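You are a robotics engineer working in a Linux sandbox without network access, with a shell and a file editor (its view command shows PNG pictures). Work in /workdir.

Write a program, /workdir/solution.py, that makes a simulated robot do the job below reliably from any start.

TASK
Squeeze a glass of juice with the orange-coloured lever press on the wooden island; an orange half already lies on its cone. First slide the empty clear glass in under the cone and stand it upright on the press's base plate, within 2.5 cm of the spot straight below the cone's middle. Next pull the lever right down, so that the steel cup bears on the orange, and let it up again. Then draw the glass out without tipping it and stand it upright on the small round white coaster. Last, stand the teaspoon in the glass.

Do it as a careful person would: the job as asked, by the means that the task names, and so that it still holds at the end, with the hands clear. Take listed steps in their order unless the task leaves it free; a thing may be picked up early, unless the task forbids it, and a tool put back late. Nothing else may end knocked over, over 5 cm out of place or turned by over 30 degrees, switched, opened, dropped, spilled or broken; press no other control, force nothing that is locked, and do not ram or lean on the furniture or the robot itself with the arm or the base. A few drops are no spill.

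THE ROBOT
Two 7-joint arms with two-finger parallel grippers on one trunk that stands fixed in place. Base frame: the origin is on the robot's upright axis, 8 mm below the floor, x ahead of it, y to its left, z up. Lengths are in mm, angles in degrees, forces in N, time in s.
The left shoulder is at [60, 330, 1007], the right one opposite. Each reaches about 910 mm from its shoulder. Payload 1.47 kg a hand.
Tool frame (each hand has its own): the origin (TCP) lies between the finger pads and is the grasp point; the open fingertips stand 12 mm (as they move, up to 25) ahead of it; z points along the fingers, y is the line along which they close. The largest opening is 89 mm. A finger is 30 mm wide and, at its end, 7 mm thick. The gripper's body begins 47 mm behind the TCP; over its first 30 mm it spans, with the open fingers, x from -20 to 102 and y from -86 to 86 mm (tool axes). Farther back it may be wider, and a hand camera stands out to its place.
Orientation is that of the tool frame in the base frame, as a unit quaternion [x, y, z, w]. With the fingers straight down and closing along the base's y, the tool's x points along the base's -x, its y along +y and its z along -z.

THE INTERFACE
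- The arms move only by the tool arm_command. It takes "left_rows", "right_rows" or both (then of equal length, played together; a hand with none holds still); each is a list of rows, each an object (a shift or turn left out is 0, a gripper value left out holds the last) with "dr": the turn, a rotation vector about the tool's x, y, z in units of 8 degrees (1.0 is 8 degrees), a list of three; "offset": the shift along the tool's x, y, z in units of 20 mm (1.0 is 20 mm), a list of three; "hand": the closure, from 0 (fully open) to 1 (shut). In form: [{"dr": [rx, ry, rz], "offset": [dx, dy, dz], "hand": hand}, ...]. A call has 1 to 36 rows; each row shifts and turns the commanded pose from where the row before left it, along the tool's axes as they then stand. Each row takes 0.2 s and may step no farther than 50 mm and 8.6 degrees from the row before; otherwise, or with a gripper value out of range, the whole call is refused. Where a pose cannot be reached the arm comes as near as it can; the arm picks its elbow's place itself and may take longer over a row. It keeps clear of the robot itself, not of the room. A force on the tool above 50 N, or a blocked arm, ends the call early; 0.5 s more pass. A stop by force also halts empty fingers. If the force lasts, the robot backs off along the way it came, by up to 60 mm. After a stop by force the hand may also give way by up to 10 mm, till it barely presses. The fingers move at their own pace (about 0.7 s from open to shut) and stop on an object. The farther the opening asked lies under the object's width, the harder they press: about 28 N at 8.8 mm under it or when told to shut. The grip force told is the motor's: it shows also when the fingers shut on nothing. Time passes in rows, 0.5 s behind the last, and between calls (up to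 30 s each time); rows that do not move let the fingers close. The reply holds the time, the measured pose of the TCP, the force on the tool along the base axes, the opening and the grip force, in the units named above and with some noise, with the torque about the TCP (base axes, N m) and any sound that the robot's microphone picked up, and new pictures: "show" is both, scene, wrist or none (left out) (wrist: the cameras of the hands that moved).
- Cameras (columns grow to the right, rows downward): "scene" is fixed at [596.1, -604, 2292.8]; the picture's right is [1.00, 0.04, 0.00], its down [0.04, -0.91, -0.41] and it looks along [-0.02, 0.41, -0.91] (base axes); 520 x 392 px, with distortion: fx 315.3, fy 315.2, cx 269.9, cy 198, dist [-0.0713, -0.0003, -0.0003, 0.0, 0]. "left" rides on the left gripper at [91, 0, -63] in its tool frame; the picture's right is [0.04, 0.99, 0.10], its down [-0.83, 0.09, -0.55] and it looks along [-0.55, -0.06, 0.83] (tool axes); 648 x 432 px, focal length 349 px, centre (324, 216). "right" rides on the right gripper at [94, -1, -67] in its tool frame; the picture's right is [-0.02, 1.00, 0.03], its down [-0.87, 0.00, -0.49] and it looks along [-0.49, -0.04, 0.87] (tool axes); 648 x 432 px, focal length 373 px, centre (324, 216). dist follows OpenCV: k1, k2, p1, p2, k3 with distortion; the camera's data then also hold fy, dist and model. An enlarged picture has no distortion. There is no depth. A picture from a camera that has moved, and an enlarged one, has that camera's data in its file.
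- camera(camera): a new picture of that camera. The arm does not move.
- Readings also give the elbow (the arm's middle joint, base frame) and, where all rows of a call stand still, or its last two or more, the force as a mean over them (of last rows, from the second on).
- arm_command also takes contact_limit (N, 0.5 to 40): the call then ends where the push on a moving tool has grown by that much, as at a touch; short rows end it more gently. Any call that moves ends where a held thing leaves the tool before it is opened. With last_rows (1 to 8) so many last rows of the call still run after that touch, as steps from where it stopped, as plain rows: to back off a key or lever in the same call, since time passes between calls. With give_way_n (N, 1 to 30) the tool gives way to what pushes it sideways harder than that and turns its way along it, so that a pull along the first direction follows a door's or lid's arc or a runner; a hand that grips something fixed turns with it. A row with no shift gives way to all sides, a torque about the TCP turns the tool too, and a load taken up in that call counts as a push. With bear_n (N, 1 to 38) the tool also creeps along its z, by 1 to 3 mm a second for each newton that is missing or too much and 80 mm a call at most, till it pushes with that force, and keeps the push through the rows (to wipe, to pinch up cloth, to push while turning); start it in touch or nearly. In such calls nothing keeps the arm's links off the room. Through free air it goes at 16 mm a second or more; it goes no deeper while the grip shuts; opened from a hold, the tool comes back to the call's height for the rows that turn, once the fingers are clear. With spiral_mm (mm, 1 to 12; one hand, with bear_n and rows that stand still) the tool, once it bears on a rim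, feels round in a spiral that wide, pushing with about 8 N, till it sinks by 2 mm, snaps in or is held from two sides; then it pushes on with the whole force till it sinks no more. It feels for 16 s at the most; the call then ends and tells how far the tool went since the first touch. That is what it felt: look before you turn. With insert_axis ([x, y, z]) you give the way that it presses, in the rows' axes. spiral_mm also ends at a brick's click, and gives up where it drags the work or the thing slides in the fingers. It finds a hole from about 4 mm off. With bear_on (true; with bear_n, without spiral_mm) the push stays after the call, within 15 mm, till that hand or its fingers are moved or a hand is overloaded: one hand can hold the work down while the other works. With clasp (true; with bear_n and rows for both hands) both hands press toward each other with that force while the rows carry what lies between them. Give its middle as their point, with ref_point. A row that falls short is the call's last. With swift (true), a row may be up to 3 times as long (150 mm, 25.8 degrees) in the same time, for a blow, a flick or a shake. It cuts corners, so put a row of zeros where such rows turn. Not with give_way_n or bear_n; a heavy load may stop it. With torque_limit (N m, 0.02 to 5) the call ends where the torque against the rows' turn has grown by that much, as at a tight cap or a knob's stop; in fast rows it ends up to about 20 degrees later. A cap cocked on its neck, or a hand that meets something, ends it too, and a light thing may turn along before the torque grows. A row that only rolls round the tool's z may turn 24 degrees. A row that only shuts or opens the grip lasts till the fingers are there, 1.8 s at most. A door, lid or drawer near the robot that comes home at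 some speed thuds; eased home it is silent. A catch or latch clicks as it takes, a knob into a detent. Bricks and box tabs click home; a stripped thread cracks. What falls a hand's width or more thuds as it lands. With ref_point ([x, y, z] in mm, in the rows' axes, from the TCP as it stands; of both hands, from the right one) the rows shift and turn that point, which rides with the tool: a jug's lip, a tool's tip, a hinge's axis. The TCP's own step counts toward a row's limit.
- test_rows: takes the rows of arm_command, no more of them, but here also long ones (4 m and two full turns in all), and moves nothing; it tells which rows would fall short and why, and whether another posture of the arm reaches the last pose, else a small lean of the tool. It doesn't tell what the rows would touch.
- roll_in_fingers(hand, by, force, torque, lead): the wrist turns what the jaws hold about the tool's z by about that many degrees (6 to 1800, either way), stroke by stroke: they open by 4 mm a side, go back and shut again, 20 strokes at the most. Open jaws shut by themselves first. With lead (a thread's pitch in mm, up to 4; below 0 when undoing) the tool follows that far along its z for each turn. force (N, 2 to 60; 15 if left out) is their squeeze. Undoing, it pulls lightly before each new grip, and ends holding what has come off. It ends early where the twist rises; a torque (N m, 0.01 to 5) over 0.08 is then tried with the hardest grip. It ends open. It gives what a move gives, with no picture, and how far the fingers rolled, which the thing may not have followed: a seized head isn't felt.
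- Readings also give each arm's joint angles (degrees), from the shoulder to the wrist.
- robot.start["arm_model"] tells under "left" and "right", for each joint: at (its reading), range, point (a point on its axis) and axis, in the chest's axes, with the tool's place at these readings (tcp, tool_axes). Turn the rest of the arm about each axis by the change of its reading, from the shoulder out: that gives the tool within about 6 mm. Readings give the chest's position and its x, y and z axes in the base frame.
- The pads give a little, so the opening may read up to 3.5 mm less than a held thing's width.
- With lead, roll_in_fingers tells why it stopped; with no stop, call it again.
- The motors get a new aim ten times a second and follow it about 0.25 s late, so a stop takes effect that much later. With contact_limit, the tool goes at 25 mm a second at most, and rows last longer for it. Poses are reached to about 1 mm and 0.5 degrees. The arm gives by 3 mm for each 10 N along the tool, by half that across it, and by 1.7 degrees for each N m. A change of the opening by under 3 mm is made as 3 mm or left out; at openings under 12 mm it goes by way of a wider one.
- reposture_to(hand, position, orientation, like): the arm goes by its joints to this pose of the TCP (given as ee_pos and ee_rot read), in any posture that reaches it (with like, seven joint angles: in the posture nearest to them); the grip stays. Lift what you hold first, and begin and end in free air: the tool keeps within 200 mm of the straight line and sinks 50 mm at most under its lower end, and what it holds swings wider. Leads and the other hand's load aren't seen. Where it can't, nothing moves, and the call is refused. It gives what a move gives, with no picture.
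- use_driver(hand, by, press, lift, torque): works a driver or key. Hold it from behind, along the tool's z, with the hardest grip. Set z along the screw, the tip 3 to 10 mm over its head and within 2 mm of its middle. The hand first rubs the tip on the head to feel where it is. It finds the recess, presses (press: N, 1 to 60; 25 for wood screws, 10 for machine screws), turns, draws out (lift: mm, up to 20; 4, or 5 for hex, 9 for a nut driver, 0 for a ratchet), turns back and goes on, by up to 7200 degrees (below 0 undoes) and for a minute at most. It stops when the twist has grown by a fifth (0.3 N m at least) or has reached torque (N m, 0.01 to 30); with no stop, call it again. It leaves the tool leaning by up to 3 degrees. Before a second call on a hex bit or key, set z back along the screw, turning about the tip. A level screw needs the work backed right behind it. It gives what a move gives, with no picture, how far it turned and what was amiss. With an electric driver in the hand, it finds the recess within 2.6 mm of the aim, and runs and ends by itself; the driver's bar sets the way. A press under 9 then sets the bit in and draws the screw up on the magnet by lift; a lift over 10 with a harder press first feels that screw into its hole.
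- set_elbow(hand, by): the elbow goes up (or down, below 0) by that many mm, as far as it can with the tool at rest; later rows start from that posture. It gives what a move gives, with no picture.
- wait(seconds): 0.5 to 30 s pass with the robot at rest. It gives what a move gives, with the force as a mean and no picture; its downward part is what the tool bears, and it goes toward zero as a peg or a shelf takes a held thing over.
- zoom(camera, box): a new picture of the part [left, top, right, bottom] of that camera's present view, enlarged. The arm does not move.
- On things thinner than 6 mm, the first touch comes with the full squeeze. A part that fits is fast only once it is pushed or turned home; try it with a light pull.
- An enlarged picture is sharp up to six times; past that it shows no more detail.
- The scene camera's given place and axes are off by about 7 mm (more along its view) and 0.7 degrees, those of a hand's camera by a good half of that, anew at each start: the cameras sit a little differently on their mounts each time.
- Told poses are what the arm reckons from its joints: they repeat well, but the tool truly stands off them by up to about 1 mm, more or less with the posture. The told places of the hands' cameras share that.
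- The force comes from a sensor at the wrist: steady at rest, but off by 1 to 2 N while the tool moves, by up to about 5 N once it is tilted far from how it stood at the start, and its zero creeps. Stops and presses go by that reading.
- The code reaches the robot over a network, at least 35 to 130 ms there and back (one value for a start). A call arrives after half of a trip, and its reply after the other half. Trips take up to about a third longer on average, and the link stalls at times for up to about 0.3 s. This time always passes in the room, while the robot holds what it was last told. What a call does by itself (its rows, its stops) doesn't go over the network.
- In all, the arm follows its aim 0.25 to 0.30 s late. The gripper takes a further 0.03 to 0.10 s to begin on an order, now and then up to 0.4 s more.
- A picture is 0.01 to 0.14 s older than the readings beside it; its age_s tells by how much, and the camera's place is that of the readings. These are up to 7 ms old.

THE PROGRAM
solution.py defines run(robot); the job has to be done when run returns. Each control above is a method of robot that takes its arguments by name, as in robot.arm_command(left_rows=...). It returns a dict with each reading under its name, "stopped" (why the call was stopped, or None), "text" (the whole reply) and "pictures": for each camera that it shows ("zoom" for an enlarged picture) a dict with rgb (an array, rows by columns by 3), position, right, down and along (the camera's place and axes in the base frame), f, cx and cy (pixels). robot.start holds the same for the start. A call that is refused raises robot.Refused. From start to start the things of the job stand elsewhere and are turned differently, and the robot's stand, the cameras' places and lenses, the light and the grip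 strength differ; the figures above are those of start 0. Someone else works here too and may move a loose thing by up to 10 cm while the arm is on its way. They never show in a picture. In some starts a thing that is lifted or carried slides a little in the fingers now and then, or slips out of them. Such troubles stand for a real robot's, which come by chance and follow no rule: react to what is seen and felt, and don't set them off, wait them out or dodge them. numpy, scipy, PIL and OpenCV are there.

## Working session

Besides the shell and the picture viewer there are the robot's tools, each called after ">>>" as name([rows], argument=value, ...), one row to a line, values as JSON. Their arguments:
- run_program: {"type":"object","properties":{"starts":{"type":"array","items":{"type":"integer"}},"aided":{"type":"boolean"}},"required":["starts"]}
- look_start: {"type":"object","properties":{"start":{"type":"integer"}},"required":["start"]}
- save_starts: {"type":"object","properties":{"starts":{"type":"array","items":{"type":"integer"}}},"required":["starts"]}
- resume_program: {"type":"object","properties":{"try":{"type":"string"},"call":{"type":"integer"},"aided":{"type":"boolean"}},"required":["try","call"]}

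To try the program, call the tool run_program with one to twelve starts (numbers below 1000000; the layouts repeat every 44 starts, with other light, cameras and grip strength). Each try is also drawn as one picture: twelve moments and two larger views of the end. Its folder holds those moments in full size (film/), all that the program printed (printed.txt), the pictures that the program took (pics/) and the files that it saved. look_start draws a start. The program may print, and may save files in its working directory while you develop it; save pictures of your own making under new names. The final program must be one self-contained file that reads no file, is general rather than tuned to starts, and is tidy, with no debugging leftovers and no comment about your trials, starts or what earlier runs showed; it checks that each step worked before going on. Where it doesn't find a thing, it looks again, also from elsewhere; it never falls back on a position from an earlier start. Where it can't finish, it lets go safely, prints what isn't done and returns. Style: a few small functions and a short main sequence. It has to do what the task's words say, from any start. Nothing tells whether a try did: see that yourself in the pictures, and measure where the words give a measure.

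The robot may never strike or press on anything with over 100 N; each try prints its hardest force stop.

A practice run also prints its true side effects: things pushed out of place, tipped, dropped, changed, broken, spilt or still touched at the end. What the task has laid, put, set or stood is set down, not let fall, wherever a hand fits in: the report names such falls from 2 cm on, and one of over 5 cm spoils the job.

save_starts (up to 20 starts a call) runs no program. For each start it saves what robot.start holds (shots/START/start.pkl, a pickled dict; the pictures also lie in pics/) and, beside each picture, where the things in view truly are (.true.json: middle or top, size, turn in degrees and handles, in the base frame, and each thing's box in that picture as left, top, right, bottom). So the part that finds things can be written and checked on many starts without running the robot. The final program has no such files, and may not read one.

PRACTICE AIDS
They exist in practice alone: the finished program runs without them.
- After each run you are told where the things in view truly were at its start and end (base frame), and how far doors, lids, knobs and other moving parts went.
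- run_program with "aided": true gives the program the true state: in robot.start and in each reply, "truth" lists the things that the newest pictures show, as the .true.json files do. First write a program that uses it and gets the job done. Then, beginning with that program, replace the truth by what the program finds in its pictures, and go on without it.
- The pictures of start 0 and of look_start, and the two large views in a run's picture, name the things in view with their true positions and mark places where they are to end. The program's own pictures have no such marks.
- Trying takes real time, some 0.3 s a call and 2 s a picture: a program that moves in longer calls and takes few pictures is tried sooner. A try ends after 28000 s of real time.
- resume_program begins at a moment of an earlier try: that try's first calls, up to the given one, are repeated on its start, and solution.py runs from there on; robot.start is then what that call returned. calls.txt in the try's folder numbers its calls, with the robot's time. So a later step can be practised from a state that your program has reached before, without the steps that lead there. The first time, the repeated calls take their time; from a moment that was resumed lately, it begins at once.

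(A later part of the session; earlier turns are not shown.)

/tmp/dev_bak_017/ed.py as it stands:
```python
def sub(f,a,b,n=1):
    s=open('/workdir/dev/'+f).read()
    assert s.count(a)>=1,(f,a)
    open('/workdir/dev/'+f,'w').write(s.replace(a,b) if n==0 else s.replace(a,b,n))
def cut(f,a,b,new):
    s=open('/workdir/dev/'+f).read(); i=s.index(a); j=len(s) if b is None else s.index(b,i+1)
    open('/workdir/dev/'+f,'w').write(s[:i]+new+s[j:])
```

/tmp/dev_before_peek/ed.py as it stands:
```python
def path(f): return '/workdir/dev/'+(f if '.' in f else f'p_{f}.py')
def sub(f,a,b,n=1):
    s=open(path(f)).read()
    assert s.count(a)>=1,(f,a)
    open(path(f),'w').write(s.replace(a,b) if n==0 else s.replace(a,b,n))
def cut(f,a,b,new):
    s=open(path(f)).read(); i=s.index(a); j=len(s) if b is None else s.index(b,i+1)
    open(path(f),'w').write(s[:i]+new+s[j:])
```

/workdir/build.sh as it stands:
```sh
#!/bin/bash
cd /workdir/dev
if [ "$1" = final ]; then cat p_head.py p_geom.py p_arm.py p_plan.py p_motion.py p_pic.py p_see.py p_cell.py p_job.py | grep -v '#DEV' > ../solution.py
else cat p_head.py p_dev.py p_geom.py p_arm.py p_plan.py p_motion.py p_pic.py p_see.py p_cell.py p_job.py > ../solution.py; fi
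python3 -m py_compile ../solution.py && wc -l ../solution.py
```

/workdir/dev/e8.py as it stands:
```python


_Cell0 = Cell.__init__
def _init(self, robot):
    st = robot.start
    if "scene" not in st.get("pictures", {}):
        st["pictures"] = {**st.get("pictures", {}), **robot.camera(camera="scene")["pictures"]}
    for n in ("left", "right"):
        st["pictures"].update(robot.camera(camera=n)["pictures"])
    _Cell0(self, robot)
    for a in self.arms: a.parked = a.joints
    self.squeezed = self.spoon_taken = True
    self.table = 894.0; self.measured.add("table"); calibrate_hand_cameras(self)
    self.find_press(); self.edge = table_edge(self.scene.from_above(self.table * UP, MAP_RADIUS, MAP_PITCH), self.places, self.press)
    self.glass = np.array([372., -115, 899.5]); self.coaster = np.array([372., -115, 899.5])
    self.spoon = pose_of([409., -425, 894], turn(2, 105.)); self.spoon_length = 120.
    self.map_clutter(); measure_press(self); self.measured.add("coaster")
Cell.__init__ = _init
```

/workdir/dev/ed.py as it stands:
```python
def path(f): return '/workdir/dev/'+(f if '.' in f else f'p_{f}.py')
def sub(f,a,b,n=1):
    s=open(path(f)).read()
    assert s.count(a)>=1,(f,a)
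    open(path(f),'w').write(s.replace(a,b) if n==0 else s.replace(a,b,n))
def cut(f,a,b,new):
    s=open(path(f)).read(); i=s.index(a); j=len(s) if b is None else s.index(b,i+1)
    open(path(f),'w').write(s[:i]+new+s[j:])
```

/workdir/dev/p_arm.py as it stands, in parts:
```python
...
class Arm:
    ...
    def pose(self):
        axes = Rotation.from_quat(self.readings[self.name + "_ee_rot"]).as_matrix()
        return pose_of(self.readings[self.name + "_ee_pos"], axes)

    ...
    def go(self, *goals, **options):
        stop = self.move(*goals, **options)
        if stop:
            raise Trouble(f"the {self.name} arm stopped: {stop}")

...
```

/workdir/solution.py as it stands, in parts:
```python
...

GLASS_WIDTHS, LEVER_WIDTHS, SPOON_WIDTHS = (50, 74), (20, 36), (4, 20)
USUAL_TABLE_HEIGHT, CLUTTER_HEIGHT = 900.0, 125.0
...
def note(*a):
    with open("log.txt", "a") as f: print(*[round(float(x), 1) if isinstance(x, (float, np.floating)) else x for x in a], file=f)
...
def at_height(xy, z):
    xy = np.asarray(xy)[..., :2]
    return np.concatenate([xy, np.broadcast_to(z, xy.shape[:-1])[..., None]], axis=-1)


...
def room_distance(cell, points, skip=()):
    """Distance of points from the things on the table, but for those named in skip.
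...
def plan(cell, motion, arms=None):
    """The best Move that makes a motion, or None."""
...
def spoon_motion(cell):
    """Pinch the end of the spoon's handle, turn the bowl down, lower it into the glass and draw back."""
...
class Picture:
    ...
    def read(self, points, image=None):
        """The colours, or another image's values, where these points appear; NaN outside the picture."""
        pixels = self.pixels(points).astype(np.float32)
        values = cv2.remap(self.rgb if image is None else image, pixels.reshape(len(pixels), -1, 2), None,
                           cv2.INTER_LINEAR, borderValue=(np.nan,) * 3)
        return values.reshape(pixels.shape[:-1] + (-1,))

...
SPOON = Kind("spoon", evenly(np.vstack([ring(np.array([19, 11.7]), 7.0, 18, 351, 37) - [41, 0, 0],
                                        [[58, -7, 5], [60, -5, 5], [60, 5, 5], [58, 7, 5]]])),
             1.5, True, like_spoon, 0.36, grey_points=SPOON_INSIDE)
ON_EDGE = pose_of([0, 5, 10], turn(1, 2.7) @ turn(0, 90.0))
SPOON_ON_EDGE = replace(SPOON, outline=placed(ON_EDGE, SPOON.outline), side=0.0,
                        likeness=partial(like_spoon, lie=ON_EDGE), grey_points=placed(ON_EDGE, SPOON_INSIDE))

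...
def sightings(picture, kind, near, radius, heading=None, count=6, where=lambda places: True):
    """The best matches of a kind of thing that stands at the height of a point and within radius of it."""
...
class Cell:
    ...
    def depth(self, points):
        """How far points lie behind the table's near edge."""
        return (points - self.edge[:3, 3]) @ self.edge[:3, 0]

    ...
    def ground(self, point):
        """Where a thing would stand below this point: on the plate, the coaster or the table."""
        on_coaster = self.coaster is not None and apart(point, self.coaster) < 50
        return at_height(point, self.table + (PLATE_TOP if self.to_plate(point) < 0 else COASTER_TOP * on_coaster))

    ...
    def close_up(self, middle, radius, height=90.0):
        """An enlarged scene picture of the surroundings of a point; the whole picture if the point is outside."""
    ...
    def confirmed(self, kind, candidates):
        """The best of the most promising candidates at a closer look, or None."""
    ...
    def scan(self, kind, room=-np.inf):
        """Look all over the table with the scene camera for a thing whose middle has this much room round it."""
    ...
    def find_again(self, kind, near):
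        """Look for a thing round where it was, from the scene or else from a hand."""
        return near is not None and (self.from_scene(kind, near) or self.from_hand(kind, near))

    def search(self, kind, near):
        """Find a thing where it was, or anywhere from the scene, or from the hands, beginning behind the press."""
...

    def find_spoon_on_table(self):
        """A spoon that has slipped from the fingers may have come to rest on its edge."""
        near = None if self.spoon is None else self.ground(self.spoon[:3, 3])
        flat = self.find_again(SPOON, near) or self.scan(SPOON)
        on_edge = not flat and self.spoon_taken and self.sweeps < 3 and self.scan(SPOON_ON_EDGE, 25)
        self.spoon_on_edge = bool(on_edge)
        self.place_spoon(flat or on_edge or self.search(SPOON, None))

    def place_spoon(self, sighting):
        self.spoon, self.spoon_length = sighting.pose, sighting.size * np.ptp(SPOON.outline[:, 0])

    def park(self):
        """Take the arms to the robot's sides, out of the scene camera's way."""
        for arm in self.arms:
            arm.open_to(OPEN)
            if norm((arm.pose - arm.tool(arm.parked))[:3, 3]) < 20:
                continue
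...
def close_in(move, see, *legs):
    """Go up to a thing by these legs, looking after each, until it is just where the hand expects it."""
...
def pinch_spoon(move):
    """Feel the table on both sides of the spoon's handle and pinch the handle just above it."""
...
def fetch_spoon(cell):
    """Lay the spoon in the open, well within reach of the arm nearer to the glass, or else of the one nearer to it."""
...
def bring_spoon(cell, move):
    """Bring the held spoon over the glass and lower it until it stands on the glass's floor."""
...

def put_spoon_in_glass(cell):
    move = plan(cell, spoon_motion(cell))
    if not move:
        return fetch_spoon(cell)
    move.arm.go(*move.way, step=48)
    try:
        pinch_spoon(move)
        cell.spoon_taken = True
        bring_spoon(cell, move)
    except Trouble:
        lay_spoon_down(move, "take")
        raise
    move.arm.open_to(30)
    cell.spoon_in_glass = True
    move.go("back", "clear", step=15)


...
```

View /workdir/pics/v184b.png

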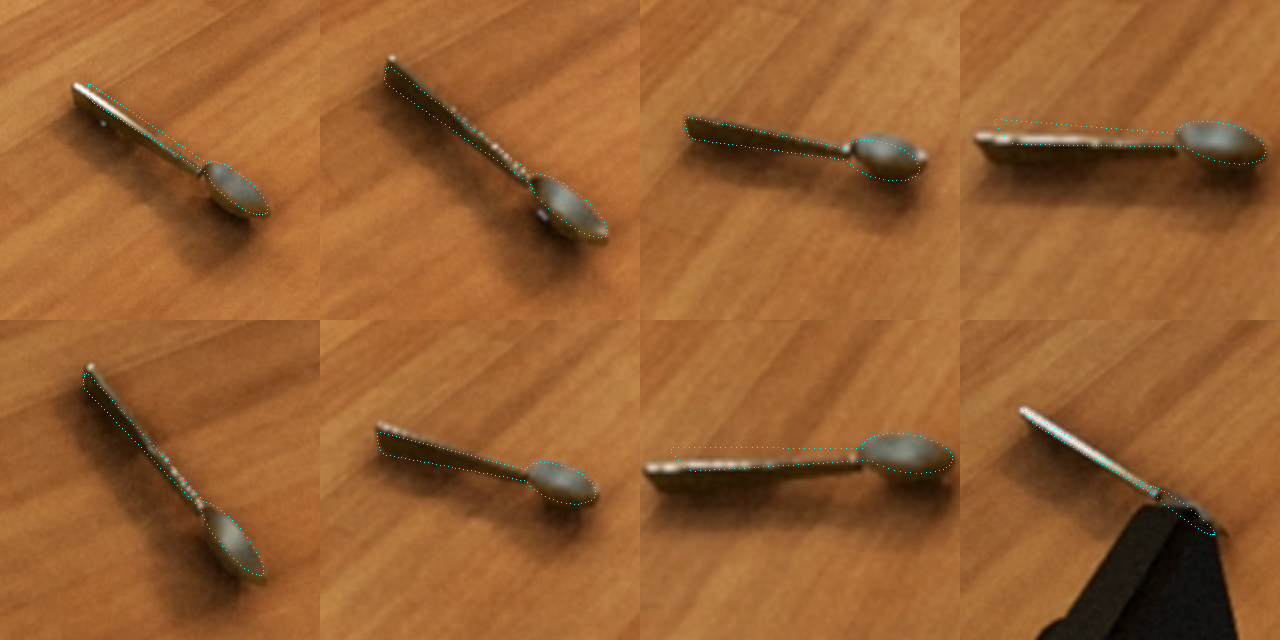

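```bash
cd /workdir && export OMP_NUM_THREADS=1 && python3 - <<'E'
exec(open('dev/ed.py').read())
cut('cell','    def find_spoon_on_table','    def place_spoon','''    def find_spoon_on_table(self):
        near = None if self.spoon is None else self.ground(self.spoon[:3, 3])
        flat = self.find_again(SPOON, near) or self.scan(SPOON)
        on_edge = not flat and self.spoon_taken and self.spoon_rolls < 3 and self.spoon_on_edge_near(near)
        self.spoon_on_edge = bool(on_edge)
        self.place_spoon(flat or on_edge or self.search(SPOON, None))

    def spoon_on_edge_near(self, point):
        """Look on the open table round a point for a fallen spoon that has come to rest on its edge."""
        def in_the_open(places):
            return np.minimum(self.depth(places), room_distance(self, places)) > 25

        picture, near = self.close_up(point, 240.0), at_height(point, self.table)
        return self.confirmed(SPOON_ON_EDGE, sightings(picture, SPOON_ON_EDGE, near, 180.0, where=in_the_open))

''')
sub('see','''side=0.0,
''','''side=0.0, least_score=0.22,
''')
sub('job','''def put_spoon_in_glass(cell):
    move = plan(cell, spoon_motion(cell))
    if not move:
        return fetch_spoon(cell)
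    move.arm.go(*move.way, step=48)
    try:
        close_in(move, see_spoon, "near")
        pinch_spoon(move)
        cell.spoon_taken = True
        bring_spoon(cell, move)
    except Trouble:
''','''def put_spoon_in_glass(cell):
    """A spoon that is lost on the way is looked for below the hand."""
    move = plan(cell, spoon_motion(cell))
    if not move:
        return fetch_spoon(cell)
    move.arm.go(*move.way, step=48)
    try:
        close_in(move, see_spoon, "near")
        pinch_spoon(move)
        cell.spoon_taken = True
        bring_spoon(cell, move)
    except Trouble:
        if move.arm.opening < SPOON_WIDTHS[0]:
            cell.spoon[:2, 3] = move.arm.pose[:2, 3]
''')
sub('job','"""A spoon that is lost on the way is looked for below the hand."""','"""Stand the spoon in the glass; if it is lost on the way, it will be looked for below the hand."""')
E
./build.sh; cat dev/e8.py >> solution.py; grep -n "note(" dev/p_arm.py
```

```text
1723 ../solution.py
49:        if _x or reply["stopped"]: note("      >", reply["time_s"], [l.replace("the commanded pose now lies on the row's line, as far along as the tool got", "") for l in _x])  #DEV
92:        note("   grip", self.opening, self.readings[self.name + "_finger_force"], self.force)  #DEV
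102:        note("aimgap", self.name, "%.1f" % norm(placed(self.aim - self.pose, 300 * np.eye(3))).max(), (self.aim - self.pose)[:3, 3])  #DEV
```

>>> resume_program(try="047_start184", call=257)

```text
start 184: the program ran to its end; ended at 591 s after 187 calls; force stops 0; side effects: none; picture: runs/050_start184/film.png
truly, at the start (base frame, mm): juice glass middle [502.0, -46.0, 937.0], turned -67.0 degrees; citrus press cup stand top [501.0, 214.0, 912.0], turned 143.0 degrees; citrus press lever middle [579.0, 264.0, 1408.0], turned to -0.0 degrees (shut 0.0, open 85.0); coaster middle [358.0, -113.0, 897.0], turned 60.0 degrees; teaspoon middle [409.0, -425.0, 897.0], turned -75.0 degrees; juice glass top [502.0, -46.0, 903.0], turned -67.0 degrees; citrus press cup middle [505.0, 218.0, 1187.0], slid to 0.0 (shut 0.0, open 78.0); orange half middle [501.0, 214.0, 1084.0], turned 73.0 degrees; citrus press middle [513.0, 230.0, 1082.0], turned -37.0 degrees
truly, at the end (base frame, mm): juice glass middle [360.0, -113.0, 943.0], turned -30.0 degrees; citrus press cup stand top [501.0, 214.0, 912.0], turned 143.0 degrees; citrus press lever middle [579.0, 264.0, 1408.0], turned to -0.0 degrees (shut 0.0, open 85.0); coaster middle [358.0, -113.0, 897.0], turned 60.0 degrees; teaspoon middle [364.0, -112.0, 968.0], turned 35.0 degrees; juice glass top [360.0, -113.0, 909.0], turned -30.0 degrees
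truly, parts that move: citrus press lever turns from 0 (shut) to 85 (open) degrees: -0 at the start, -0 to -0 on the way, -0 at the end; citrus press cup slides from 0 (shut) to 78 (open) mm: 0 at the start, 0 to 0 on the way, 0 at the end; cutlery drawer slides from 0 (shut) to 360 (open) mm: 36.7 at the start, 36.7 to 36.7 on the way, 36.7 at the end; utensil drawer slides from 0 (shut) to 360 (open) mm: 0 at the start, 0 to 0 on the way, 0 at the end; kitchen scale tare button slides from 0 (shut) to 2 (open) mm: -0 at the start, -0 to -0 on the way, -0 at the end; spice drawer slides from 0 (shut) to 360 (open) mm: 0 at the start, 0 to 0 on the way, 0 at the end; wrap drawer slides from 0 (shut) to 360 (open) mm: 42.9 at the start, 42.9 to 42.9 on the way, 42.9 at the end
Trouble: the right hand got no proper grip
Trouble: the right hand got no proper grip
The job is done.
```

```bash
cd /workdir; grep -v "^park\|^plan\|see press\|see glass\|see coaster\|aimgap" runs/050_start184/log.txt | grep -v "score 0.[01]" | cut -c1-150 | head -50
```

```text
camera left [ 2.9  2.2 -1.3] 0.51
camera right [ 0.1 -1.3 -2.5] 0.36
measured press [517.1 230.1 894. ] scene error [-12.   -1.3   0. ]
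press [505.1 214.1 894. ] -37.0
      see spoon hand [ 414.4 -404.2  894. ] off [ 5.4 20.8] h 85.5 size 0.936 score 0.34
      see spoon scene [ 409.4 -403.4  894. ] off [0.8 4.8] h -92.6 size 0.912 score 0.67
      see spoon scene [ 414.9 -548.4  894. ] off [-32.9   4. ] h 172.7 size 0.934 score 0.33
      see spoon scene [ 407.6 -354.5  894. ] off [ 30.5 -47.3] h 88.6 size 1.036 score 0.28
STEP lay_spoon_flat 387.0
   near [ 409.3 -398.2  943.3] w 59.7 F [ 0.   0.3 -0.7]
      > 399.7 ['stopped in row 6 (right hand): the force on the tool changed by as much as was asked; ']
   touch 1.0 [-0.6  0.  -0.1]
   grip 4.0 25.5 [ 0.   0.2 -1. ]
TROUBLE the right hand got no proper grip
      see spoon hand [ 417.6 -403.3  894. ] off [8.2 0.1] h 83.3 size 0.916 score 0.28
      see spoon scene [ 413.6 -403.7  894. ] off [ 0.2 -1.7] h -94.7 size 0.912 score 0.69
      see spoon scene [ 430.5 -550.3  894. ] off [39.7 -4.4] h 172.4 size 0.930 score 0.33
STEP lay_spoon_flat 449.1
   near [ 413.1 -400.1  943. ] w 59.7 F [-0.1  0.4 -0.7]
      > 462.7 ['stopped in row 6 (right hand): the force on the tool changed by as much as was asked; ']
   touch 0.5 [-0.3 -0.1  0. ]
   grip 4.0 25.8 [ 0.3  0.3 -0.7]
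TROUBLE the right hand got no proper grip
      see spoon scene [ 416.1 -424.6  894. ] off [ -1.4 -21.9] h -96.5 size 1.015 score 0.51
      see spoon scene [ 434.3 -550.9  894. ] off [ 1.  -0.1] h 172.4 size 0.920 score 0.34
STEP lay_spoon_flat 511.3
   near [ 416.  -427.7  943.8] w 60.1 F [ 0.3  0.2 -0.6]
      > 525.6 ['stopped in row 7 (right hand): the force on the tool changed by as much as was asked; ']
   touch 0.8 [0.3 0.  0.1]
   grip 7.6 28.1 [ 0.   0.2 -0.7]
   raised [ 415.1 -428.9  931.4] w 7.6 F [ 0.1  0.1 -0.9]
   leant [ 432.5 -430.3  924.6] w 7.6 F [ 0.8  0.3 -1.1]
      see spoon scene [ 430.2 -406.6  894. ] off [14.1 18. ] h 82.4 size 0.990 score 0.56
STEP put_spoon_in_glass 548.1
      see spoon hand [ 427.  -403.8  894. ] off [-3.2  2.8] h 83.7 size 0.946 score 0.79
   near [ 431.7 -360.   952.6] w 36.0 F [ 0.1  0.  -0.8]
      see spoon hand [ 426.8 -403.2  894. ] off [-0.2  0.6] h 83.6 size 0.931 score 0.53
      > 561.7 ['stopped in row 7 (right hand): the force on the tool changed by as much as was asked; ']
   touch 0.4 [-0.3 -0.2 -0.2]
   grip 13.2 28.7 [-0.1 -0.1 -0.7]
   raised [ 431.  -360.   990.5] w 13.2 F [ 0.  0. -1.]
   via [ 444.3 -245.3 1109.9] w 13.2 F [ 0.  -1.1 -2.2]
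   over [ 377.5 -131.6 1109.8] w 13.2 F [ 0.5 -1.1 -2. ]
      > 577.5 ['stopped in row 26 (right hand): the force on the tool changed by as much as was asked; ']
   in True 10.9 [ 0.7 -1.2 -1.7] 13.2
   back [ 420.6 -200.2 1028.1] w 30.4 F [ 0.6 -0.9 -2. ]
   clear [ 436.5 -225.4 1072.3] w 30.4 F [ 0.9 -0.9 -1.9]
```

```bash
cd /workdir && python3 - <<'E'
exec(open('dev/ed.py').read())
sub('head','(20, 36), (4, 20)','(20, 36), (2, 20)')
E
grep -h "   grip" runs/0*/log.txt | awk '$2<20{printf "%d\n",$2}' | sort -n | uniq -c | tr '\n' ';'; ./build.sh; cat dev/e8.py >> solution.py
```

```text
     20 0;      2 4;      1 7;      3 12;    116 13;     27 14;1723 ../solution.py
```

>>> resume_program(try="047_start184", call=257)

```text
start 184: the program ran to its end; ended at 464 s after 95 calls; force stops 0; side effects: none; picture: runs/051_start184/film.png
truly, at the start (base frame, mm): juice glass middle [502.0, -46.0, 937.0], turned -67.0 degrees; citrus press cup stand top [501.0, 214.0, 912.0], turned 143.0 degrees; citrus press lever middle [579.0, 264.0, 1408.0], turned to -0.0 degrees (shut 0.0, open 85.0); coaster middle [358.0, -113.0, 897.0], turned 60.0 degrees; teaspoon middle [409.0, -425.0, 897.0], turned -75.0 degrees; juice glass top [502.0, -46.0, 903.0], turned -67.0 degrees; citrus press cup middle [505.0, 218.0, 1187.0], slid to 0.0 (shut 0.0, open 78.0); orange half middle [501.0, 214.0, 1084.0], turned 73.0 degrees; citrus press middle [513.0, 230.0, 1082.0], turned -37.0 degrees
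truly, at the end (base frame, mm): juice glass middle [360.0, -113.0, 943.0], turned -30.0 degrees; citrus press cup stand top [501.0, 214.0, 912.0], turned 143.0 degrees; citrus press lever middle [579.0, 264.0, 1408.0], turned to -0.0 degrees (shut 0.0, open 85.0); coaster middle [358.0, -113.0, 897.0], turned 60.0 degrees; teaspoon middle [352.0, -106.0, 962.0], turned -43.0 degrees; juice glass top [360.0, -113.0, 909.0], turned -30.0 degrees
truly, parts that move: citrus press lever turns from 0 (shut) to 85 (open) degrees: -0 at the start, -0 to -0 on the way, -0 at the end; citrus press cup slides from 0 (shut) to 78 (open) mm: 0 at the start, 0 to 0 on the way, 0 at the end; cutlery drawer slides from 0 (shut) to 360 (open) mm: 36.7 at the start, 36.7 to 36.7 on the way, 36.7 at the end; utensil drawer slides from 0 (shut) to 360 (open) mm: 0 at the start, 0 to 0 on the way, 0 at the end; kitchen scale tare button slides from 0 (shut) to 2 (open) mm: -0 at the start, -0 to -0 on the way, -0 at the end; spice drawer slides from 0 (shut) to 360 (open) mm: 0 at the start, 0 to 0 on the way, 0 at the end; wrap drawer slides from 0 (shut) to 360 (open) mm: 42.9 at the start, 42.9 to 42.9 on the way, 42.9 at the end
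The job is done.
```

```bash
cd /workdir && ./build.sh final && grep -c "note(\|#DEV\|draw_map\|_Cell0" solution.py; awk 'length>120{print FILENAME": "FNR}' solution.py; python3 -m pyflakes solution.py 2>/dev/null | head; cp solution.py bak/solution_final_052.py; cat check29.py
```

```text
1680 ../solution.py
0
import glob, json, numpy as np, sys
from PIL import Image, ImageDraw
import solution as S
spots={32:(733,-391,920),33:(685,161,925),34:(527,255,923),35:(437,405,910),36:(737,198,926),37:(564,-22,916),38:(736,270,915),39:(525,171,925),40:(685,-401,921),41:(503,680,925),42:(681,-311,918),43:(549,419,912)}
exec(open('dev/data.py').read().split('\n\n')[0]) if 0 else None
def load(f):
    j=json.load(open(f[:-4]+'.json')); j['rgb']=np.array(Image.open(f).convert('RGB')); return S.Picture.of(j)
tiles=[];ends=[]
for s,p in spots.items():
    p=np.array(p,float); out=[]; pic_best=None
    fs=sorted(glob.glob(f'runs/029_start{s}/pics/*.png'))
    for f in fs:
        if 'left' in f or 'right' in f:
            pic=load(f)
            if S.apart(pic.eye,p)<230 and pic.eye[2]<p[2]+260:
                g=S.best_sighting(pic,S.GLASS,p,60.0)
                if g: out.append(f"{f[-13:-4].split('/')[-1]}:{S.apart(g.place,p):.1f}({g.score:.2f})"); pic_best=f
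    print(s,*out)
    im=Image.open(pic_best).convert('RGB').resize((324,216)); ImageDraw.Draw(im).text((4,4),str(s),fill='white'); tiles.append(im)
    im=Image.open(fs[-1]).convert('RGB'); w,h=im.size; im=im.crop((w*.25,h*.22,w*.75,h*.78)).resize((324,324)); ImageDraw.Draw(im).text((4,4),str(s),fill='white'); ends.append(im)
for name,ts in(('pics/m_cone.png',tiles),('pics/m_end.png',ends)):
    w,h=ts[0].size; W=Image.new('RGB',(4*w,3*h))
    for k,t in enumerate(ts): W.paste(t,(w*(k%4),h*(k//4)))
    W.save(name)
```

>>> run_program(starts=[188,189,190,191,192,193,194,195,196,197,198,199])

```text
start 188: the program ran to its end; ended at 422 s after 328 calls; force stops 0; side effects: none; picture: runs/052_start188/film.png
truly, at the start (base frame, mm): juice glass middle [331.0, -538.0, 935.0], turned 180.0 degrees; citrus press cup stand top [733.0, -268.0, 910.0], turned 133.0 degrees; citrus press lever middle [818.0, -232.0, 1406.0], turned to -0.0 degrees (shut 0.0, open 85.0); coaster middle [506.0, -713.0, 895.0], turned 162.0 degrees; teaspoon middle [205.0, -676.0, 895.0], turned 92.0 degrees; juice glass top [331.0, -538.0, 901.0], turned 180.0 degrees; citrus press cup middle [737.0, -264.0, 1185.0], slid to 0.0 (shut 0.0, open 78.0); orange half middle [733.0, -268.0, 1082.0], turned 63.0 degrees
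truly, at the end (base frame, mm): juice glass middle [503.0, -715.0, 941.0], turned -166.0 degrees; citrus press cup stand top [733.0, -268.0, 910.0], turned 133.0 degrees; citrus press lever middle [818.0, -232.0, 1406.0], turned to -0.0 degrees (shut 0.0, open 85.0); coaster middle [506.0, -713.0, 895.0], turned 162.0 degrees; teaspoon middle [507.0, -726.0, 959.0], turned 111.0 degrees; juice glass top [503.0, -715.0, 907.0], turned -166.0 degrees
truly, parts that move: citrus press lever turns from 0 (shut) to 85 (open) degrees: -0 at the start, -0 to 85 on the way, -0 at the end; citrus press cup slides from 0 (shut) to 78 (open) mm: 0 at the start, 0 to 77 on the way, 0 at the end; cutlery drawer slides from 0 (shut) to 360 (open) mm: 32.1 at the start, 32.1 to 32.1 on the way, 32.1 at the end; kitchen scale tare button slides from 0 (shut) to 2 (open) mm: -0 at the start, -0 to -0 on the way, -0 at the end; utensil drawer slides from 0 (shut) to 360 (open) mm: 31.7 at the start, 31.7 to 31.7 on the way, 31.7 at the end; spice drawer slides from 0 (shut) to 360 (open) mm: 0 at the start, 0 to 0 on the way, 0 at the end; wrap drawer slides from 0 (shut) to 360 (open) mm: 0 at the start, 0 to 0 on the way, 0 at the end
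Trouble: the right hand got no proper grip
The job is done.

start 189: the program ran to its end; ended at 426 s after 314 calls; force stops 0; side effects: none; picture: runs/052_start189/film.png
truly, at the start (base frame, mm): juice glass middle [408.0, -194.0, 951.0], turned 87.0 degrees; citrus press cup stand top [585.0, 303.0, 927.0], turned 137.0 degrees; citrus press lever middle [668.0, 344.0, 1423.0], turned to -0.0 degrees (shut 0.0, open 85.0); coaster middle [502.0, -84.0, 912.0], turned -180.0 degrees; teaspoon middle [545.0, -206.0, 912.0], turned 44.0 degrees; juice glass top [408.0, -194.0, 918.0], turned 87.0 degrees; citrus press cup middle [590.0, 307.0, 1202.0], slid to 0.0 (shut 0.0, open 78.0); orange half middle [585.0, 303.0, 1099.0], turned 67.0 degrees; citrus press middle [599.0, 317.0, 1097.0], turned -43.0 degrees
truly, at the end (base frame, mm): juice glass middle [505.0, -87.0, 957.0], turned 11.0 degrees; citrus press cup stand top [585.0, 303.0, 927.0], turned 137.0 degrees; citrus press lever middle [668.0, 344.0, 1423.0], turned to -0.0 degrees (shut 0.0, open 85.0); coaster middle [502.0, -84.0, 912.0], turned -180.0 degrees; teaspoon middle [511.0, -105.0, 979.0], turned 112.0 degrees; juice glass top [505.0, -87.0, 923.0], turned 11.0 degrees
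truly, parts that move: citrus press lever turns from 0 (shut) to 85 (open) degrees: -0 at the start, -0 to 85 on the way, -0 at the end; citrus press cup slides from 0 (shut) to 78 (open) mm: 0 at the start, 0 to 77 on the way, 0 at the end; cutlery drawer slides from 0 (shut) to 360 (open) mm: 40.2 at the start, 40.2 to 40.2 on the way, 40.2 at the end; utensil drawer slides from 0 (shut) to 360 (open) mm: 0 at the start, 0 to 0 on the way, 0 at the end; kitchen scale tare button slides from 0 (shut) to 2 (open) mm: -0 at the start, -0 to -0 on the way, -0 at the end; wrap drawer slides from 0 (shut) to 360 (open) mm: 0 at the start, 0 to 0 on the way, 0 at the end; spice drawer slides from 0 (shut) to 360 (open) mm: 40.7 at the start, 40.7 to 40.7 on the way, 40.7 at the end
Trouble: the right hand got no proper grip
The job is done.

start 190: the program ran to its end; ended at 550 s after 406 calls; force stops 0; side effects: none; picture: runs/052_start190/film.png
truly, at the start (base frame, mm): juice glass middle [485.0, -616.0, 952.0], turned 89.0 degrees; citrus press cup stand top [691.0, -336.0, 925.0], turned 103.0 degrees; citrus press lever middle [782.0, -348.0, 1420.0], turned to -0.0 degrees (shut 0.0, open 85.0); coaster middle [409.0, -805.0, 910.0], turned -101.0 degrees; teaspoon middle [278.0, -581.0, 910.0], turned 15.0 degrees; juice glass top [485.0, -616.0, 916.0], turned 89.0 degrees; citrus press cup middle [697.0, -334.0, 1200.0], slid to 0.0 (shut 0.0, open 78.0); orange half middle [691.0, -336.0, 1097.0], turned 33.0 degrees
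truly, at the end (base frame, mm): juice glass middle [407.0, -808.0, 957.0], turned 91.0 degrees; citrus press cup stand top [690.0, -336.0, 925.0], turned 103.0 degrees; citrus press lever middle [782.0, -348.0, 1420.0], turned to -0.0 degrees (shut 0.0, open 85.0); coaster middle [409.0, -805.0, 910.0], turned -101.0 degrees; teaspoon middle [395.0, -825.0, 981.0], turned 56.0 degrees
truly, parts that move: citrus press lever turns from 0 (shut) to 85 (open) degrees: -0 at the start, -0 to 85 on the way, -0 at the end; citrus press cup slides from 0 (shut) to 78 (open) mm: 0 at the start, 0 to 77 on the way, 0 at the end; cutlery drawer slides from 0 (shut) to 360 (open) mm: 0 at the start, 0 to 0 on the way, 0 at the end; spice drawer slides from 0 (shut) to 360 (open) mm: 0 at the start, 0 to 0 on the way, 0 at the end; utensil drawer slides from 0 (shut) to 360 (open) mm: 44.3 at the start, 44.3 to 44.3 on the way, 44.3 at the end; kitchen scale tare button slides from 0 (shut) to 2 (open) mm: -0 at the start, -0 to -0 on the way, -0 at the end; wrap drawer slides from 0 (shut) to 360 (open) mm: 44.4 at the start, 44.4 to 44.4 on the way, 44.4 at the end
Trouble: the right arm stopped: stopped in row 8 (right hand): the held thing left the tool; the commanded pose is now the measured one
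Trouble: the right arm stopped: stopped in row 4 (right hand): the held thing left the tool; the commanded pose is now the measured one
The job is done.

start 191: the program ran to its end; ended at 381 s after 270 calls; force stops 0; side effects: none; picture: runs/052_start191/film.png
truly, at the start (base frame, mm): juice glass middle [499.0, -665.0, 949.0], turned 47.0 degrees; citrus press cup stand top [652.0, -535.0, 923.0], turned 112.0 degrees; citrus press lever middle [745.0, -532.0, 1418.0], turned to -0.0 degrees (shut 0.0, open 85.0); coaster middle [220.0, -826.0, 907.0], turned 166.0 degrees; teaspoon middle [94.0, -900.0, 908.0], turned 144.0 degrees; juice glass top [499.0, -665.0, 913.0], turned 47.0 degrees; citrus press cup middle [658.0, -533.0, 1197.0], slid to 0.0 (shut 0.0, open 78.0); orange half middle [652.0, -535.0, 1095.0], turned 42.0 degrees
truly, at the end (base frame, mm): juice glass middle [221.0, -826.0, 955.0], turned 21.0 degrees; citrus press cup stand top [652.0, -535.0, 923.0], turned 112.0 degrees; citrus press lever middle [745.0, -532.0, 1418.0], turned to -0.0 degrees (shut 0.0, open 85.0); coaster middle [220.0, -826.0, 907.0], turned 166.0 degrees; teaspoon middle [202.0, -821.0, 979.0], turned -16.0 degrees; juice glass top [221.0, -826.0, 919.0], turned 21.0 degrees
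truly, parts that move: citrus press lever turns from 0 (shut) to 85 (open) degrees: -0 at the start, -0 to 85 on the way, -0 at the end; citrus press cup slides from 0 (shut) to 78 (open) mm: 0 at the start, 0 to 77 on the way, 0 at the end; spice drawer slides from 0 (shut) to 360 (open) mm: 0 at the start, 0 to 0 on the way, 0 at the end; baking drawer slides from 0 (shut) to 360 (open) mm: 71.4 at the start, 71.4 to 71.4 on the way, 71.4 at the end; utensil drawer slides from 0 (shut) to 360 (open) mm: 0 at the start, 0 to 0 on the way, 0 at the end; kitchen scale tare button slides from 0 (shut) to 2 (open) mm: -0 at the start, -0 to -0 on the way, -0 at the end; wrap drawer slides from 0 (shut) to 360 (open) mm: 0 at the start, 0 to 0 on the way, 0 at the end
The job is done.

start 192: the program ran to its end; ended at 368 s after 281 calls; force stops 0; side effects: none; picture: runs/052_start192/film.png
truly, at the start (base frame, mm): juice glass middle [521.0, -99.0, 945.0], turned -112.0 degrees; citrus press lever middle [733.0, 199.0, 1416.0], turned to -0.0 degrees (shut 0.0, open 85.0); coaster middle [565.0, -262.0, 905.0], turned 34.0 degrees; teaspoon middle [651.0, -392.0, 905.0], turned 157.0 degrees; juice glass top [521.0, -99.0, 911.0], turned -112.0 degrees; citrus press cup middle [671.0, 138.0, 1195.0], slid to 0.0 (shut 0.0, open 78.0); orange half middle [669.0, 132.0, 1092.0], turned 86.0 degrees
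truly, at the end (base frame, mm): juice glass middle [564.0, -261.0, 951.0], turned -133.0 degrees; citrus press lever middle [733.0, 199.0, 1416.0], turned to -0.0 degrees (shut 0.0, open 85.0); coaster middle [565.0, -262.0, 905.0], turned 34.0 degrees; teaspoon middle [564.0, -272.0, 970.0], turned 95.0 degrees; juice glass top [564.0, -261.0, 917.0], turned -133.0 degrees
truly, parts that move: citrus press lever turns from 0 (shut) to 85 (open) degrees: -0 at the start, -0 to 85 on the way, -0 at the end; citrus press cup slides from 0 (shut) to 78 (open) mm: 0 at the start, 0 to 77 on the way, 0 at the end; cutlery drawer slides from 0 (shut) to 360 (open) mm: 0 at the start, 0 to 0 on the way, 0 at the end; utensil drawer slides from 0 (shut) to 360 (open) mm: 0 at the start, 0 to 0 on the way, 0 at the end; kitchen scale tare button slides from 0 (shut) to 2 (open) mm: -0 at the start, -0 to -0 on the way, -0 at the end; wrap drawer slides from 0 (shut) to 360 (open) mm: 0 at the start, 0 to 0 on the way, 0 at the end; spice drawer slides from 0 (shut) to 360 (open) mm: 0 at the start, 0 to 0 on the way, 0 at the end
The job is done.

start 193: the program ran to its end; ended at 389 s after 289 calls; force stops 0; side effects: none; picture: runs/052_start193/film.png
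truly, at the start (base frame, mm): juice glass middle [543.0, 27.0, 949.0], turned -25.0 degrees; citrus press cup stand top [658.0, 308.0, 923.0], turned 171.0 degrees; citrus press lever middle [704.0, 389.0, 1419.0], turned to -0.0 degrees (shut 0.0, open 85.0); coaster middle [641.0, -320.0, 908.0], turned -25.0 degrees; teaspoon middle [610.0, -134.0, 908.0], turned 161.0 degrees; juice glass top [543.0, 27.0, 914.0], turned -25.0 degrees; citrus press cup middle [659.0, 314.0, 1198.0], slid to 0.0 (shut 0.0, open 78.0); orange half middle [658.0, 308.0, 1095.0], turned 101.0 degrees; citrus press middle [662.0, 328.0, 1092.0], turned -9.0 degrees
truly, at the end (base frame, mm): juice glass middle [644.0, -321.0, 955.0], turned -56.0 degrees; citrus press cup stand top [658.0, 308.0, 923.0], turned 171.0 degrees; citrus press lever middle [704.0, 389.0, 1419.0], turned to -0.0 degrees (shut 0.0, open 85.0); coaster middle [641.0, -320.0, 908.0], turned -25.0 degrees; teaspoon middle [645.0, -333.0, 974.0], turned 97.0 degrees; juice glass top [644.0, -321.0, 920.0], turned -56.0 degrees
truly, parts that move: citrus press lever turns from 0 (shut) to 85 (open) degrees: -0 at the start, -0 to 84.6 on the way, -0 at the end; citrus press cup slides from 0 (shut) to 78 (open) mm: 0 at the start, 0 to 76.6 on the way, 0 at the end; cutlery drawer slides from 0 (shut) to 360 (open) mm: 63.4 at the start, 63.4 to 63.4 on the way, 63.4 at the end; utensil drawer slides from 0 (shut) to 360 (open) mm: 63.1 at the start, 63.1 to 63.1 on the way, 63.1 at the end; kitchen scale tare button slides from 0 (shut) to 2 (open) mm: -0 at the start, -0 to -0 on the way, -0 at the end; wrap drawer slides from 0 (shut) to 360 (open) mm: 0 at the start, 0 to 0 on the way, 0 at the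 end; spice drawer slides from 0 (shut) to 360 (open) mm: 0 at the start, 0 to 0 on the way, 0 at the end
The job is done.

start 194: the program ran to its end; ended at 550 s after 395 calls; force stops 0; side effects: none; picture: runs/052_start194/film.png
truly, at the start (base frame, mm): juice glass middle [731.0, -219.0, 944.0], turned 160.0 degrees; citrus press cup stand top [711.0, 215.0, 920.0], turned 140.0 degrees; citrus press lever middle [791.0, 261.0, 1415.0], turned to -0.0 degrees (shut 0.0, open 85.0); coaster middle [600.0, -392.0, 905.0], turned -46.0 degrees; teaspoon middle [780.0, -318.0, 905.0], turned -17.0 degrees; juice glass top [731.0, -219.0, 910.0], turned 160.0 degrees; citrus press cup middle [715.0, 219.0, 1195.0], slid to 0.0 (shut 0.0, open 78.0); orange half middle [711.0, 215.0, 1092.0], turned 70.0 degrees
truly, at the end (base frame, mm): juice glass middle [600.0, -395.0, 949.0], turned 149.0 degrees; citrus press cup stand top [711.0, 215.0, 920.0], turned 140.0 degrees; citrus press lever middle [791.0, 261.0, 1415.0], turned to -0.0 degrees (shut 0.0, open 85.0); coaster middle [600.0, -392.0, 905.0], turned -46.0 degrees; teaspoon middle [592.0, -402.0, 968.0], turned 42.0 degrees; juice glass top [600.0, -395.0, 916.0], turned 149.0 degrees
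truly, parts that move: citrus press lever turns from 0 (shut) to 85 (open) degrees: -0 at the start, -0 to 85 on the way, -0 at the end; citrus press cup slides from 0 (shut) to 78 (open) mm: 0 at the start, 0 to 77 on the way, 0 at the end; cutlery drawer slides from 0 (shut) to 360 (open) mm: 51.5 at the start, 51.5 to 51.5 on the way, 51.5 at the end; spice drawer slides from 0 (shut) to 360 (open) mm: 0 at the start, 0 to 0 on the way, 0 at the end; kitchen scale tare button slides from 0 (shut) to 2 (open) mm: -0 at the start, -0 to -0 on the way, -0 at the end; baking drawer slides from 0 (shut) to 360 (open) mm: 0 at the start, 0 to 0 on the way, 0 at the end; utensil drawer slides from 0 (shut) to 360 (open) mm: 0 at the start, 0 to 0 on the way, 0 at the end
Trouble: the right arm stopped: stopped in row 6 (right hand): the force on the tool changed by as much as was asked; the commanded pose now lies on the row's line, as far along as the tool got
Trouble: the right arm stopped: stopped in row 6 (right hand): the force on the tool changed by as much as was asked; the commanded pose now lies on the row's line, as far along as the tool got
Trouble: the right arm stopped: stopped in row 2 (right hand): the held thing left the tool; the commanded pose is now the measured one
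Trouble: the right hand got no proper grip
Trouble: the right hand got no proper grip
The job is done.

start 195: the program ran to its end; ended at 807 s after 567 calls; force stops 0; side effects: none; picture: runs/052_start195/film.png
truly, at the start (base frame, mm): juice glass middle [369.0, -580.0, 948.0], turned 38.0 degrees; citrus press cup stand top [635.0, -460.0, 924.0], turned 127.0 degrees; citrus press lever middle [724.0, -433.0, 1420.0], turned to -0.0 degrees (shut 0.0, open 85.0); coaster middle [304.0, -722.0, 909.0], turned 118.0 degrees; teaspoon middle [194.0, -955.0, 909.0], turned 65.0 degrees; juice glass top [369.0, -580.0, 914.0], turned 38.0 degrees; citrus press cup middle [640.0, -456.0, 1199.0], slid to 0.0 (shut 0.0, open 78.0); orange half middle [635.0, -460.0, 1096.0], turned 57.0 degrees; citrus press middle [651.0, -448.0, 1093.0], turned -53.0 degrees
truly, at the end (base frame, mm): juice glass middle [309.0, -695.0, 954.0], turned 42.0 degrees; citrus press cup stand top [635.0, -460.0, 924.0], turned 127.0 degrees; citrus press lever middle [724.0, -433.0, 1420.0], turned to -0.0 degrees (shut 0.0, open 85.0); coaster middle [312.0, -694.0, 909.0], turned 116.0 degrees; teaspoon middle [321.0, -694.0, 972.0], turned -173.0 degrees; juice glass top [309.0, -695.0, 920.0], turned 42.0 degrees
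truly, parts that move: citrus press lever turns from 0 (shut) to 85 (open) degrees: -0 at the start, -0 to 85 on the way, -0 at the end; citrus press cup slides from 0 (shut) to 78 (open) mm: 0 at the start, 0 to 77 on the way, 0 at the end; utensil drawer slides from 0 (shut) to 360 (open) mm: 0 at the start, 0 to 0 on the way, 0 at the end; kitchen scale tare button slides from 0 (shut) to 2 (open) mm: -0 at the start, -0 to -0 on the way, -0 at the end; spice drawer slides from 0 (shut) to 360 (open) mm: 0 at the start, 0 to 0 on the way, 0 at the end; dial turns from 0 (shut) to 355 (open) degrees: 0 at the start, 0 to 0 on the way, 0 at the end; mixer whisk turns from 0 (shut) to 180 (open) degrees: -0 at the start, -0 to -0 on the way, -0 at the end; wrap drawer slides from 0 (shut) to 360 (open) mm: 71.9 at the start, 71.9 to 71.9 on the way, 71.9 at the end
Trouble: the glass has slid in the fingers
Trouble: the glass has slid in the fingers
Trouble: the right arm stopped: stopped in row 6 (right hand): the force on the tool changed by as much as was asked; the commanded pose now lies on the row's line, as far along as the tool got
Trouble: the right arm stopped: stopped in row 4 (right hand): the held thing left the tool; the commanded pose is now the measured one
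Trouble: the right arm stopped: stopped in row 8 (right hand): the held thing left the tool; the commanded pose is now the measured one
Trouble: the right arm stopped: stopped in row 16 (right hand): the held thing left the tool; the commanded pose is now the measured one
Trouble: the right hand got no proper grip
Trouble: the right arm stopped: stopped in row 2 (right hand): the held thing left the tool; the commanded pose is now the measured one
The job is done.

start 196: the program ran to its end; ended at 428 s after 288 calls; force stops 0; side effects: none; picture: runs/052_start196/film.png
truly, at the start (base frame, mm): juice glass middle [633.0, 76.0, 953.0], turned -125.0 degrees; citrus press cup stand top [663.0, 253.0, 928.0], turned 152.0 degrees; citrus press lever middle [732.0, 315.0, 1423.0], turned to -0.0 degrees (shut 0.0, open 85.0); coaster middle [761.0, -232.0, 913.0], turned 129.0 degrees; teaspoon middle [610.0, -102.0, 913.0], turned -155.0 degrees; juice glass top [633.0, 76.0, 918.0], turned -125.0 degrees; citrus press cup middle [666.0, 259.0, 1203.0], slid to 0.0 (shut 0.0, open 78.0); orange half middle [663.0, 253.0, 1100.0], turned 82.0 degrees; citrus press middle [672.0, 271.0, 1097.0], turned -28.0 degrees
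truly, at the end (base frame, mm): juice glass middle [763.0, -230.0, 959.0], turned -151.0 degrees; citrus press cup stand top [663.0, 253.0, 928.0], turned 152.0 degrees; citrus press lever middle [732.0, 315.0, 1423.0], turned to -0.0 degrees (shut 0.0, open 85.0); coaster middle [761.0, -232.0, 913.0], turned 129.0 degrees; teaspoon middle [752.0, -215.0, 982.0], turned -56.0 degrees; juice glass top [763.0, -230.0, 924.0], turned -151.0 degrees
truly, parts that move: citrus press lever turns from 0 (shut) to 85 (open) degrees: -0 at the start, -0 to 85 on the way, -0 at the end; citrus press cup slides from 0 (shut) to 78 (open) mm: 0 at the start, 0 to 77 on the way, 0 at the end; cutlery drawer slides from 0 (shut) to 360 (open) mm: 0 at the start, 0 to 0 on the way, 0 at the end; kitchen scale tare button slides from 0 (shut) to 2 (open) mm: -0 at the start, -0 to -0 on the way, -0 at the end; wrap drawer slides from 0 (shut) to 360 (open) mm: 0 at the start, 0 to 0 on the way, 0 at the end; spice drawer slides from 0 (shut) to 360 (open) mm: 33.4 at the start, 33.4 to 33.4 on the way, 33.4 at the end; baking drawer slides from 0 (shut) to 360 (open) mm: 68.1 at the start, 68.1 to 68.1 on the way, 68.1 at the end
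The job is done.

start 197: the program ran to its end; ended at 410 s after 306 calls; force stops 0; side effects: none; picture: runs/052_start197/film.png
truly, at the start (base frame, mm): juice glass middle [352.0, -131.0, 951.0], turned -104.0 degrees; citrus press cup stand top [478.0, 189.0, 927.0], turned 176.0 degrees; citrus press lever middle [516.0, 274.0, 1422.0], turned to -0.0 degrees (shut 0.0, open 85.0); coaster middle [422.0, -39.0, 912.0], turned -140.0 degrees; teaspoon middle [368.0, -284.0, 912.0], turned -29.0 degrees; juice glass top [352.0, -131.0, 917.0], turned -104.0 degrees; citrus press cup middle [478.0, 196.0, 1202.0], slid to 0.0 (shut 0.0, open 78.0); orange half middle [478.0, 189.0, 1099.0], turned 106.0 degrees; citrus press middle [479.0, 209.0, 1096.0], turned -4.0 degrees
truly, at the end (base frame, mm): juice glass middle [422.0, -39.0, 956.0], turned -122.0 degrees; citrus press lever middle [516.0, 274.0, 1422.0], turned to -0.0 degrees (shut 0.0, open 85.0); coaster middle [422.0, -39.0, 912.0], turned -140.0 degrees; teaspoon middle [425.0, -58.0, 979.0], turned 98.0 degrees; juice glass top [422.0, -39.0, 923.0], turned -122.0 degrees
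truly, parts that move: citrus press lever turns from 0 (shut) to 85 (open) degrees: -0 at the start, -0 to 84.4 on the way, -0 at the end; citrus press cup slides from 0 (shut) to 78 (open) mm: 0 at the start, 0 to 76.5 on the way, 0 at the end; cutlery drawer slides from 0 (shut) to 360 (open) mm: 63.1 at the start, 63.1 to 63.1 on the way, 63.1 at the end; utensil drawer slides from 0 (shut) to 360 (open) mm: 65.9 at the start, 65.9 to 65.9 on the way, 65.9 at the end; spice drawer slides from 0 (shut) to 360 (open) mm: 0 at the start, 0 to 0 on the way, 0 at the end; wrap drawer slides from 0 (shut) to 360 (open) mm: 0 at the start, 0 to 0 on the way, 0 at the end
Trouble: the spoon is not where it was
Trouble: the spoon is not where it was
The job is done.

start 198: the program ran to its end; ended at 380 s after 289 calls; force stops 0; side effects: none; picture: runs/052_start198/film.png
truly, at the start (base frame, mm): juice glass middle [529.0, 82.0, 940.0], turned 49.0 degrees; citrus press cup stand top [696.0, 282.0, 913.0], turned 160.0 degrees; citrus press lever middle [755.0, 353.0, 1409.0], turned to -0.0 degrees (shut 0.0, open 85.0); coaster middle [681.0, -331.0, 898.0], turned -38.0 degrees; teaspoon middle [481.0, -173.0, 899.0], turned 79.0 degrees; juice glass top [529.0, 82.0, 904.0], turned 49.0 degrees; citrus press cup middle [698.0, 288.0, 1188.0], slid to 0.0 (shut 0.0, open 78.0); orange half middle [696.0, 282.0, 1085.0], turned 90.0 degrees
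truly, at the end (base frame, mm): juice glass middle [685.0, -330.0, 946.0], turned 90.0 degrees; citrus press cup stand top [696.0, 282.0, 913.0], turned 160.0 degrees; citrus press lever middle [755.0, 353.0, 1409.0], turned to -0.0 degrees (shut 0.0, open 85.0); coaster middle [681.0, -331.0, 898.0], turned -38.0 degrees; teaspoon middle [693.0, -340.0, 965.0], turned 129.0 degrees; juice glass top [685.0, -330.0, 910.0], turned 90.0 degrees
truly, parts that move: citrus press lever turns from 0 (shut) to 85 (open) degrees: -0 at the start, -0 to 85 on the way, -0 at the end; citrus press cup slides from 0 (shut) to 78 (open) mm: 0 at the start, 0 to 77 on the way, 0 at the end; cutlery drawer slides from 0 (shut) to 360 (open) mm: 0 at the start, 0 to 0 on the way, 0 at the end; utensil drawer slides from 0 (shut) to 360 (open) mm: 0 at the start, 0 to 0 on the way, 0 at the end; spice drawer slides from 0 (shut) to 360 (open) mm: 0 at the start, 0 to 0 on the way, 0 at the end; kitchen scale tare button slides from 0 (shut) to 2 (open) mm: -0 at the start, -0 to -0 on the way, -0 at the end
The job is done.

start 199: the program ran to its end; ended at 450 s after 324 calls; force stops 0; side effects: none; picture: runs/052_start199/film.png
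truly, at the start (base frame, mm): juice glass middle [420.0, -481.0, 940.0], turned -157.0 degrees; citrus press cup stand top [649.0, -306.0, 915.0], turned 103.0 degrees; citrus press lever middle [741.0, -318.0, 1411.0], turned to -0.0 degrees (shut 0.0, open 85.0); coaster middle [467.0, -823.0, 900.0], turned 86.0 degrees; teaspoon middle [251.0, -678.0, 900.0], turned -168.0 degrees; citrus press cup middle [655.0, -305.0, 1190.0], slid to 0.0 (shut 0.0, open 78.0); orange half middle [649.0, -306.0, 1087.0], turned 33.0 degrees; citrus press middle [669.0, -302.0, 1085.0], turned -77.0 degrees
truly, at the end (base frame, mm): juice glass middle [472.0, -824.0, 945.0], turned 139.0 degrees; citrus press cup stand top [649.0, -306.0, 915.0], turned 103.0 degrees; citrus press lever middle [741.0, -318.0, 1411.0], turned to -0.0 degrees (shut 0.0, open 85.0); coaster middle [467.0, -823.0, 900.0], turned 86.0 degrees; teaspoon middle [472.0, -826.0, 970.0], turned 74.0 degrees
truly, parts that move: citrus press lever turns from 0 (shut) to 85 (open) degrees: -0 at the start, -0 to 85 on the way, -0 at the end; citrus press cup slides from 0 (shut) to 78 (open) mm: 0 at the start, 0 to 77 on the way, 0 at the end; utensil drawer slides from 0 (shut) to 360 (open) mm: 0 at the start, 0 to 0 on the way, 0 at the end; spice drawer slides from 0 (shut) to 360 (open) mm: 0 at the start, 0 to 0 on the way, 0 at the end; kitchen scale tare button slides from 0 (shut) to 2 (open) mm: -0 at the start, -0 to -0 on the way, -0 at the end
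Trouble: the right arm stopped: stopped in row 6 (right hand): the force on the tool changed by as much as was asked; the commanded pose now lies on the row's line, as far along as the tool got
Trouble: the right arm stopped: stopped in row 4 (right hand): the held thing left the tool; the commanded pose is now the measured one
The job is done.
```

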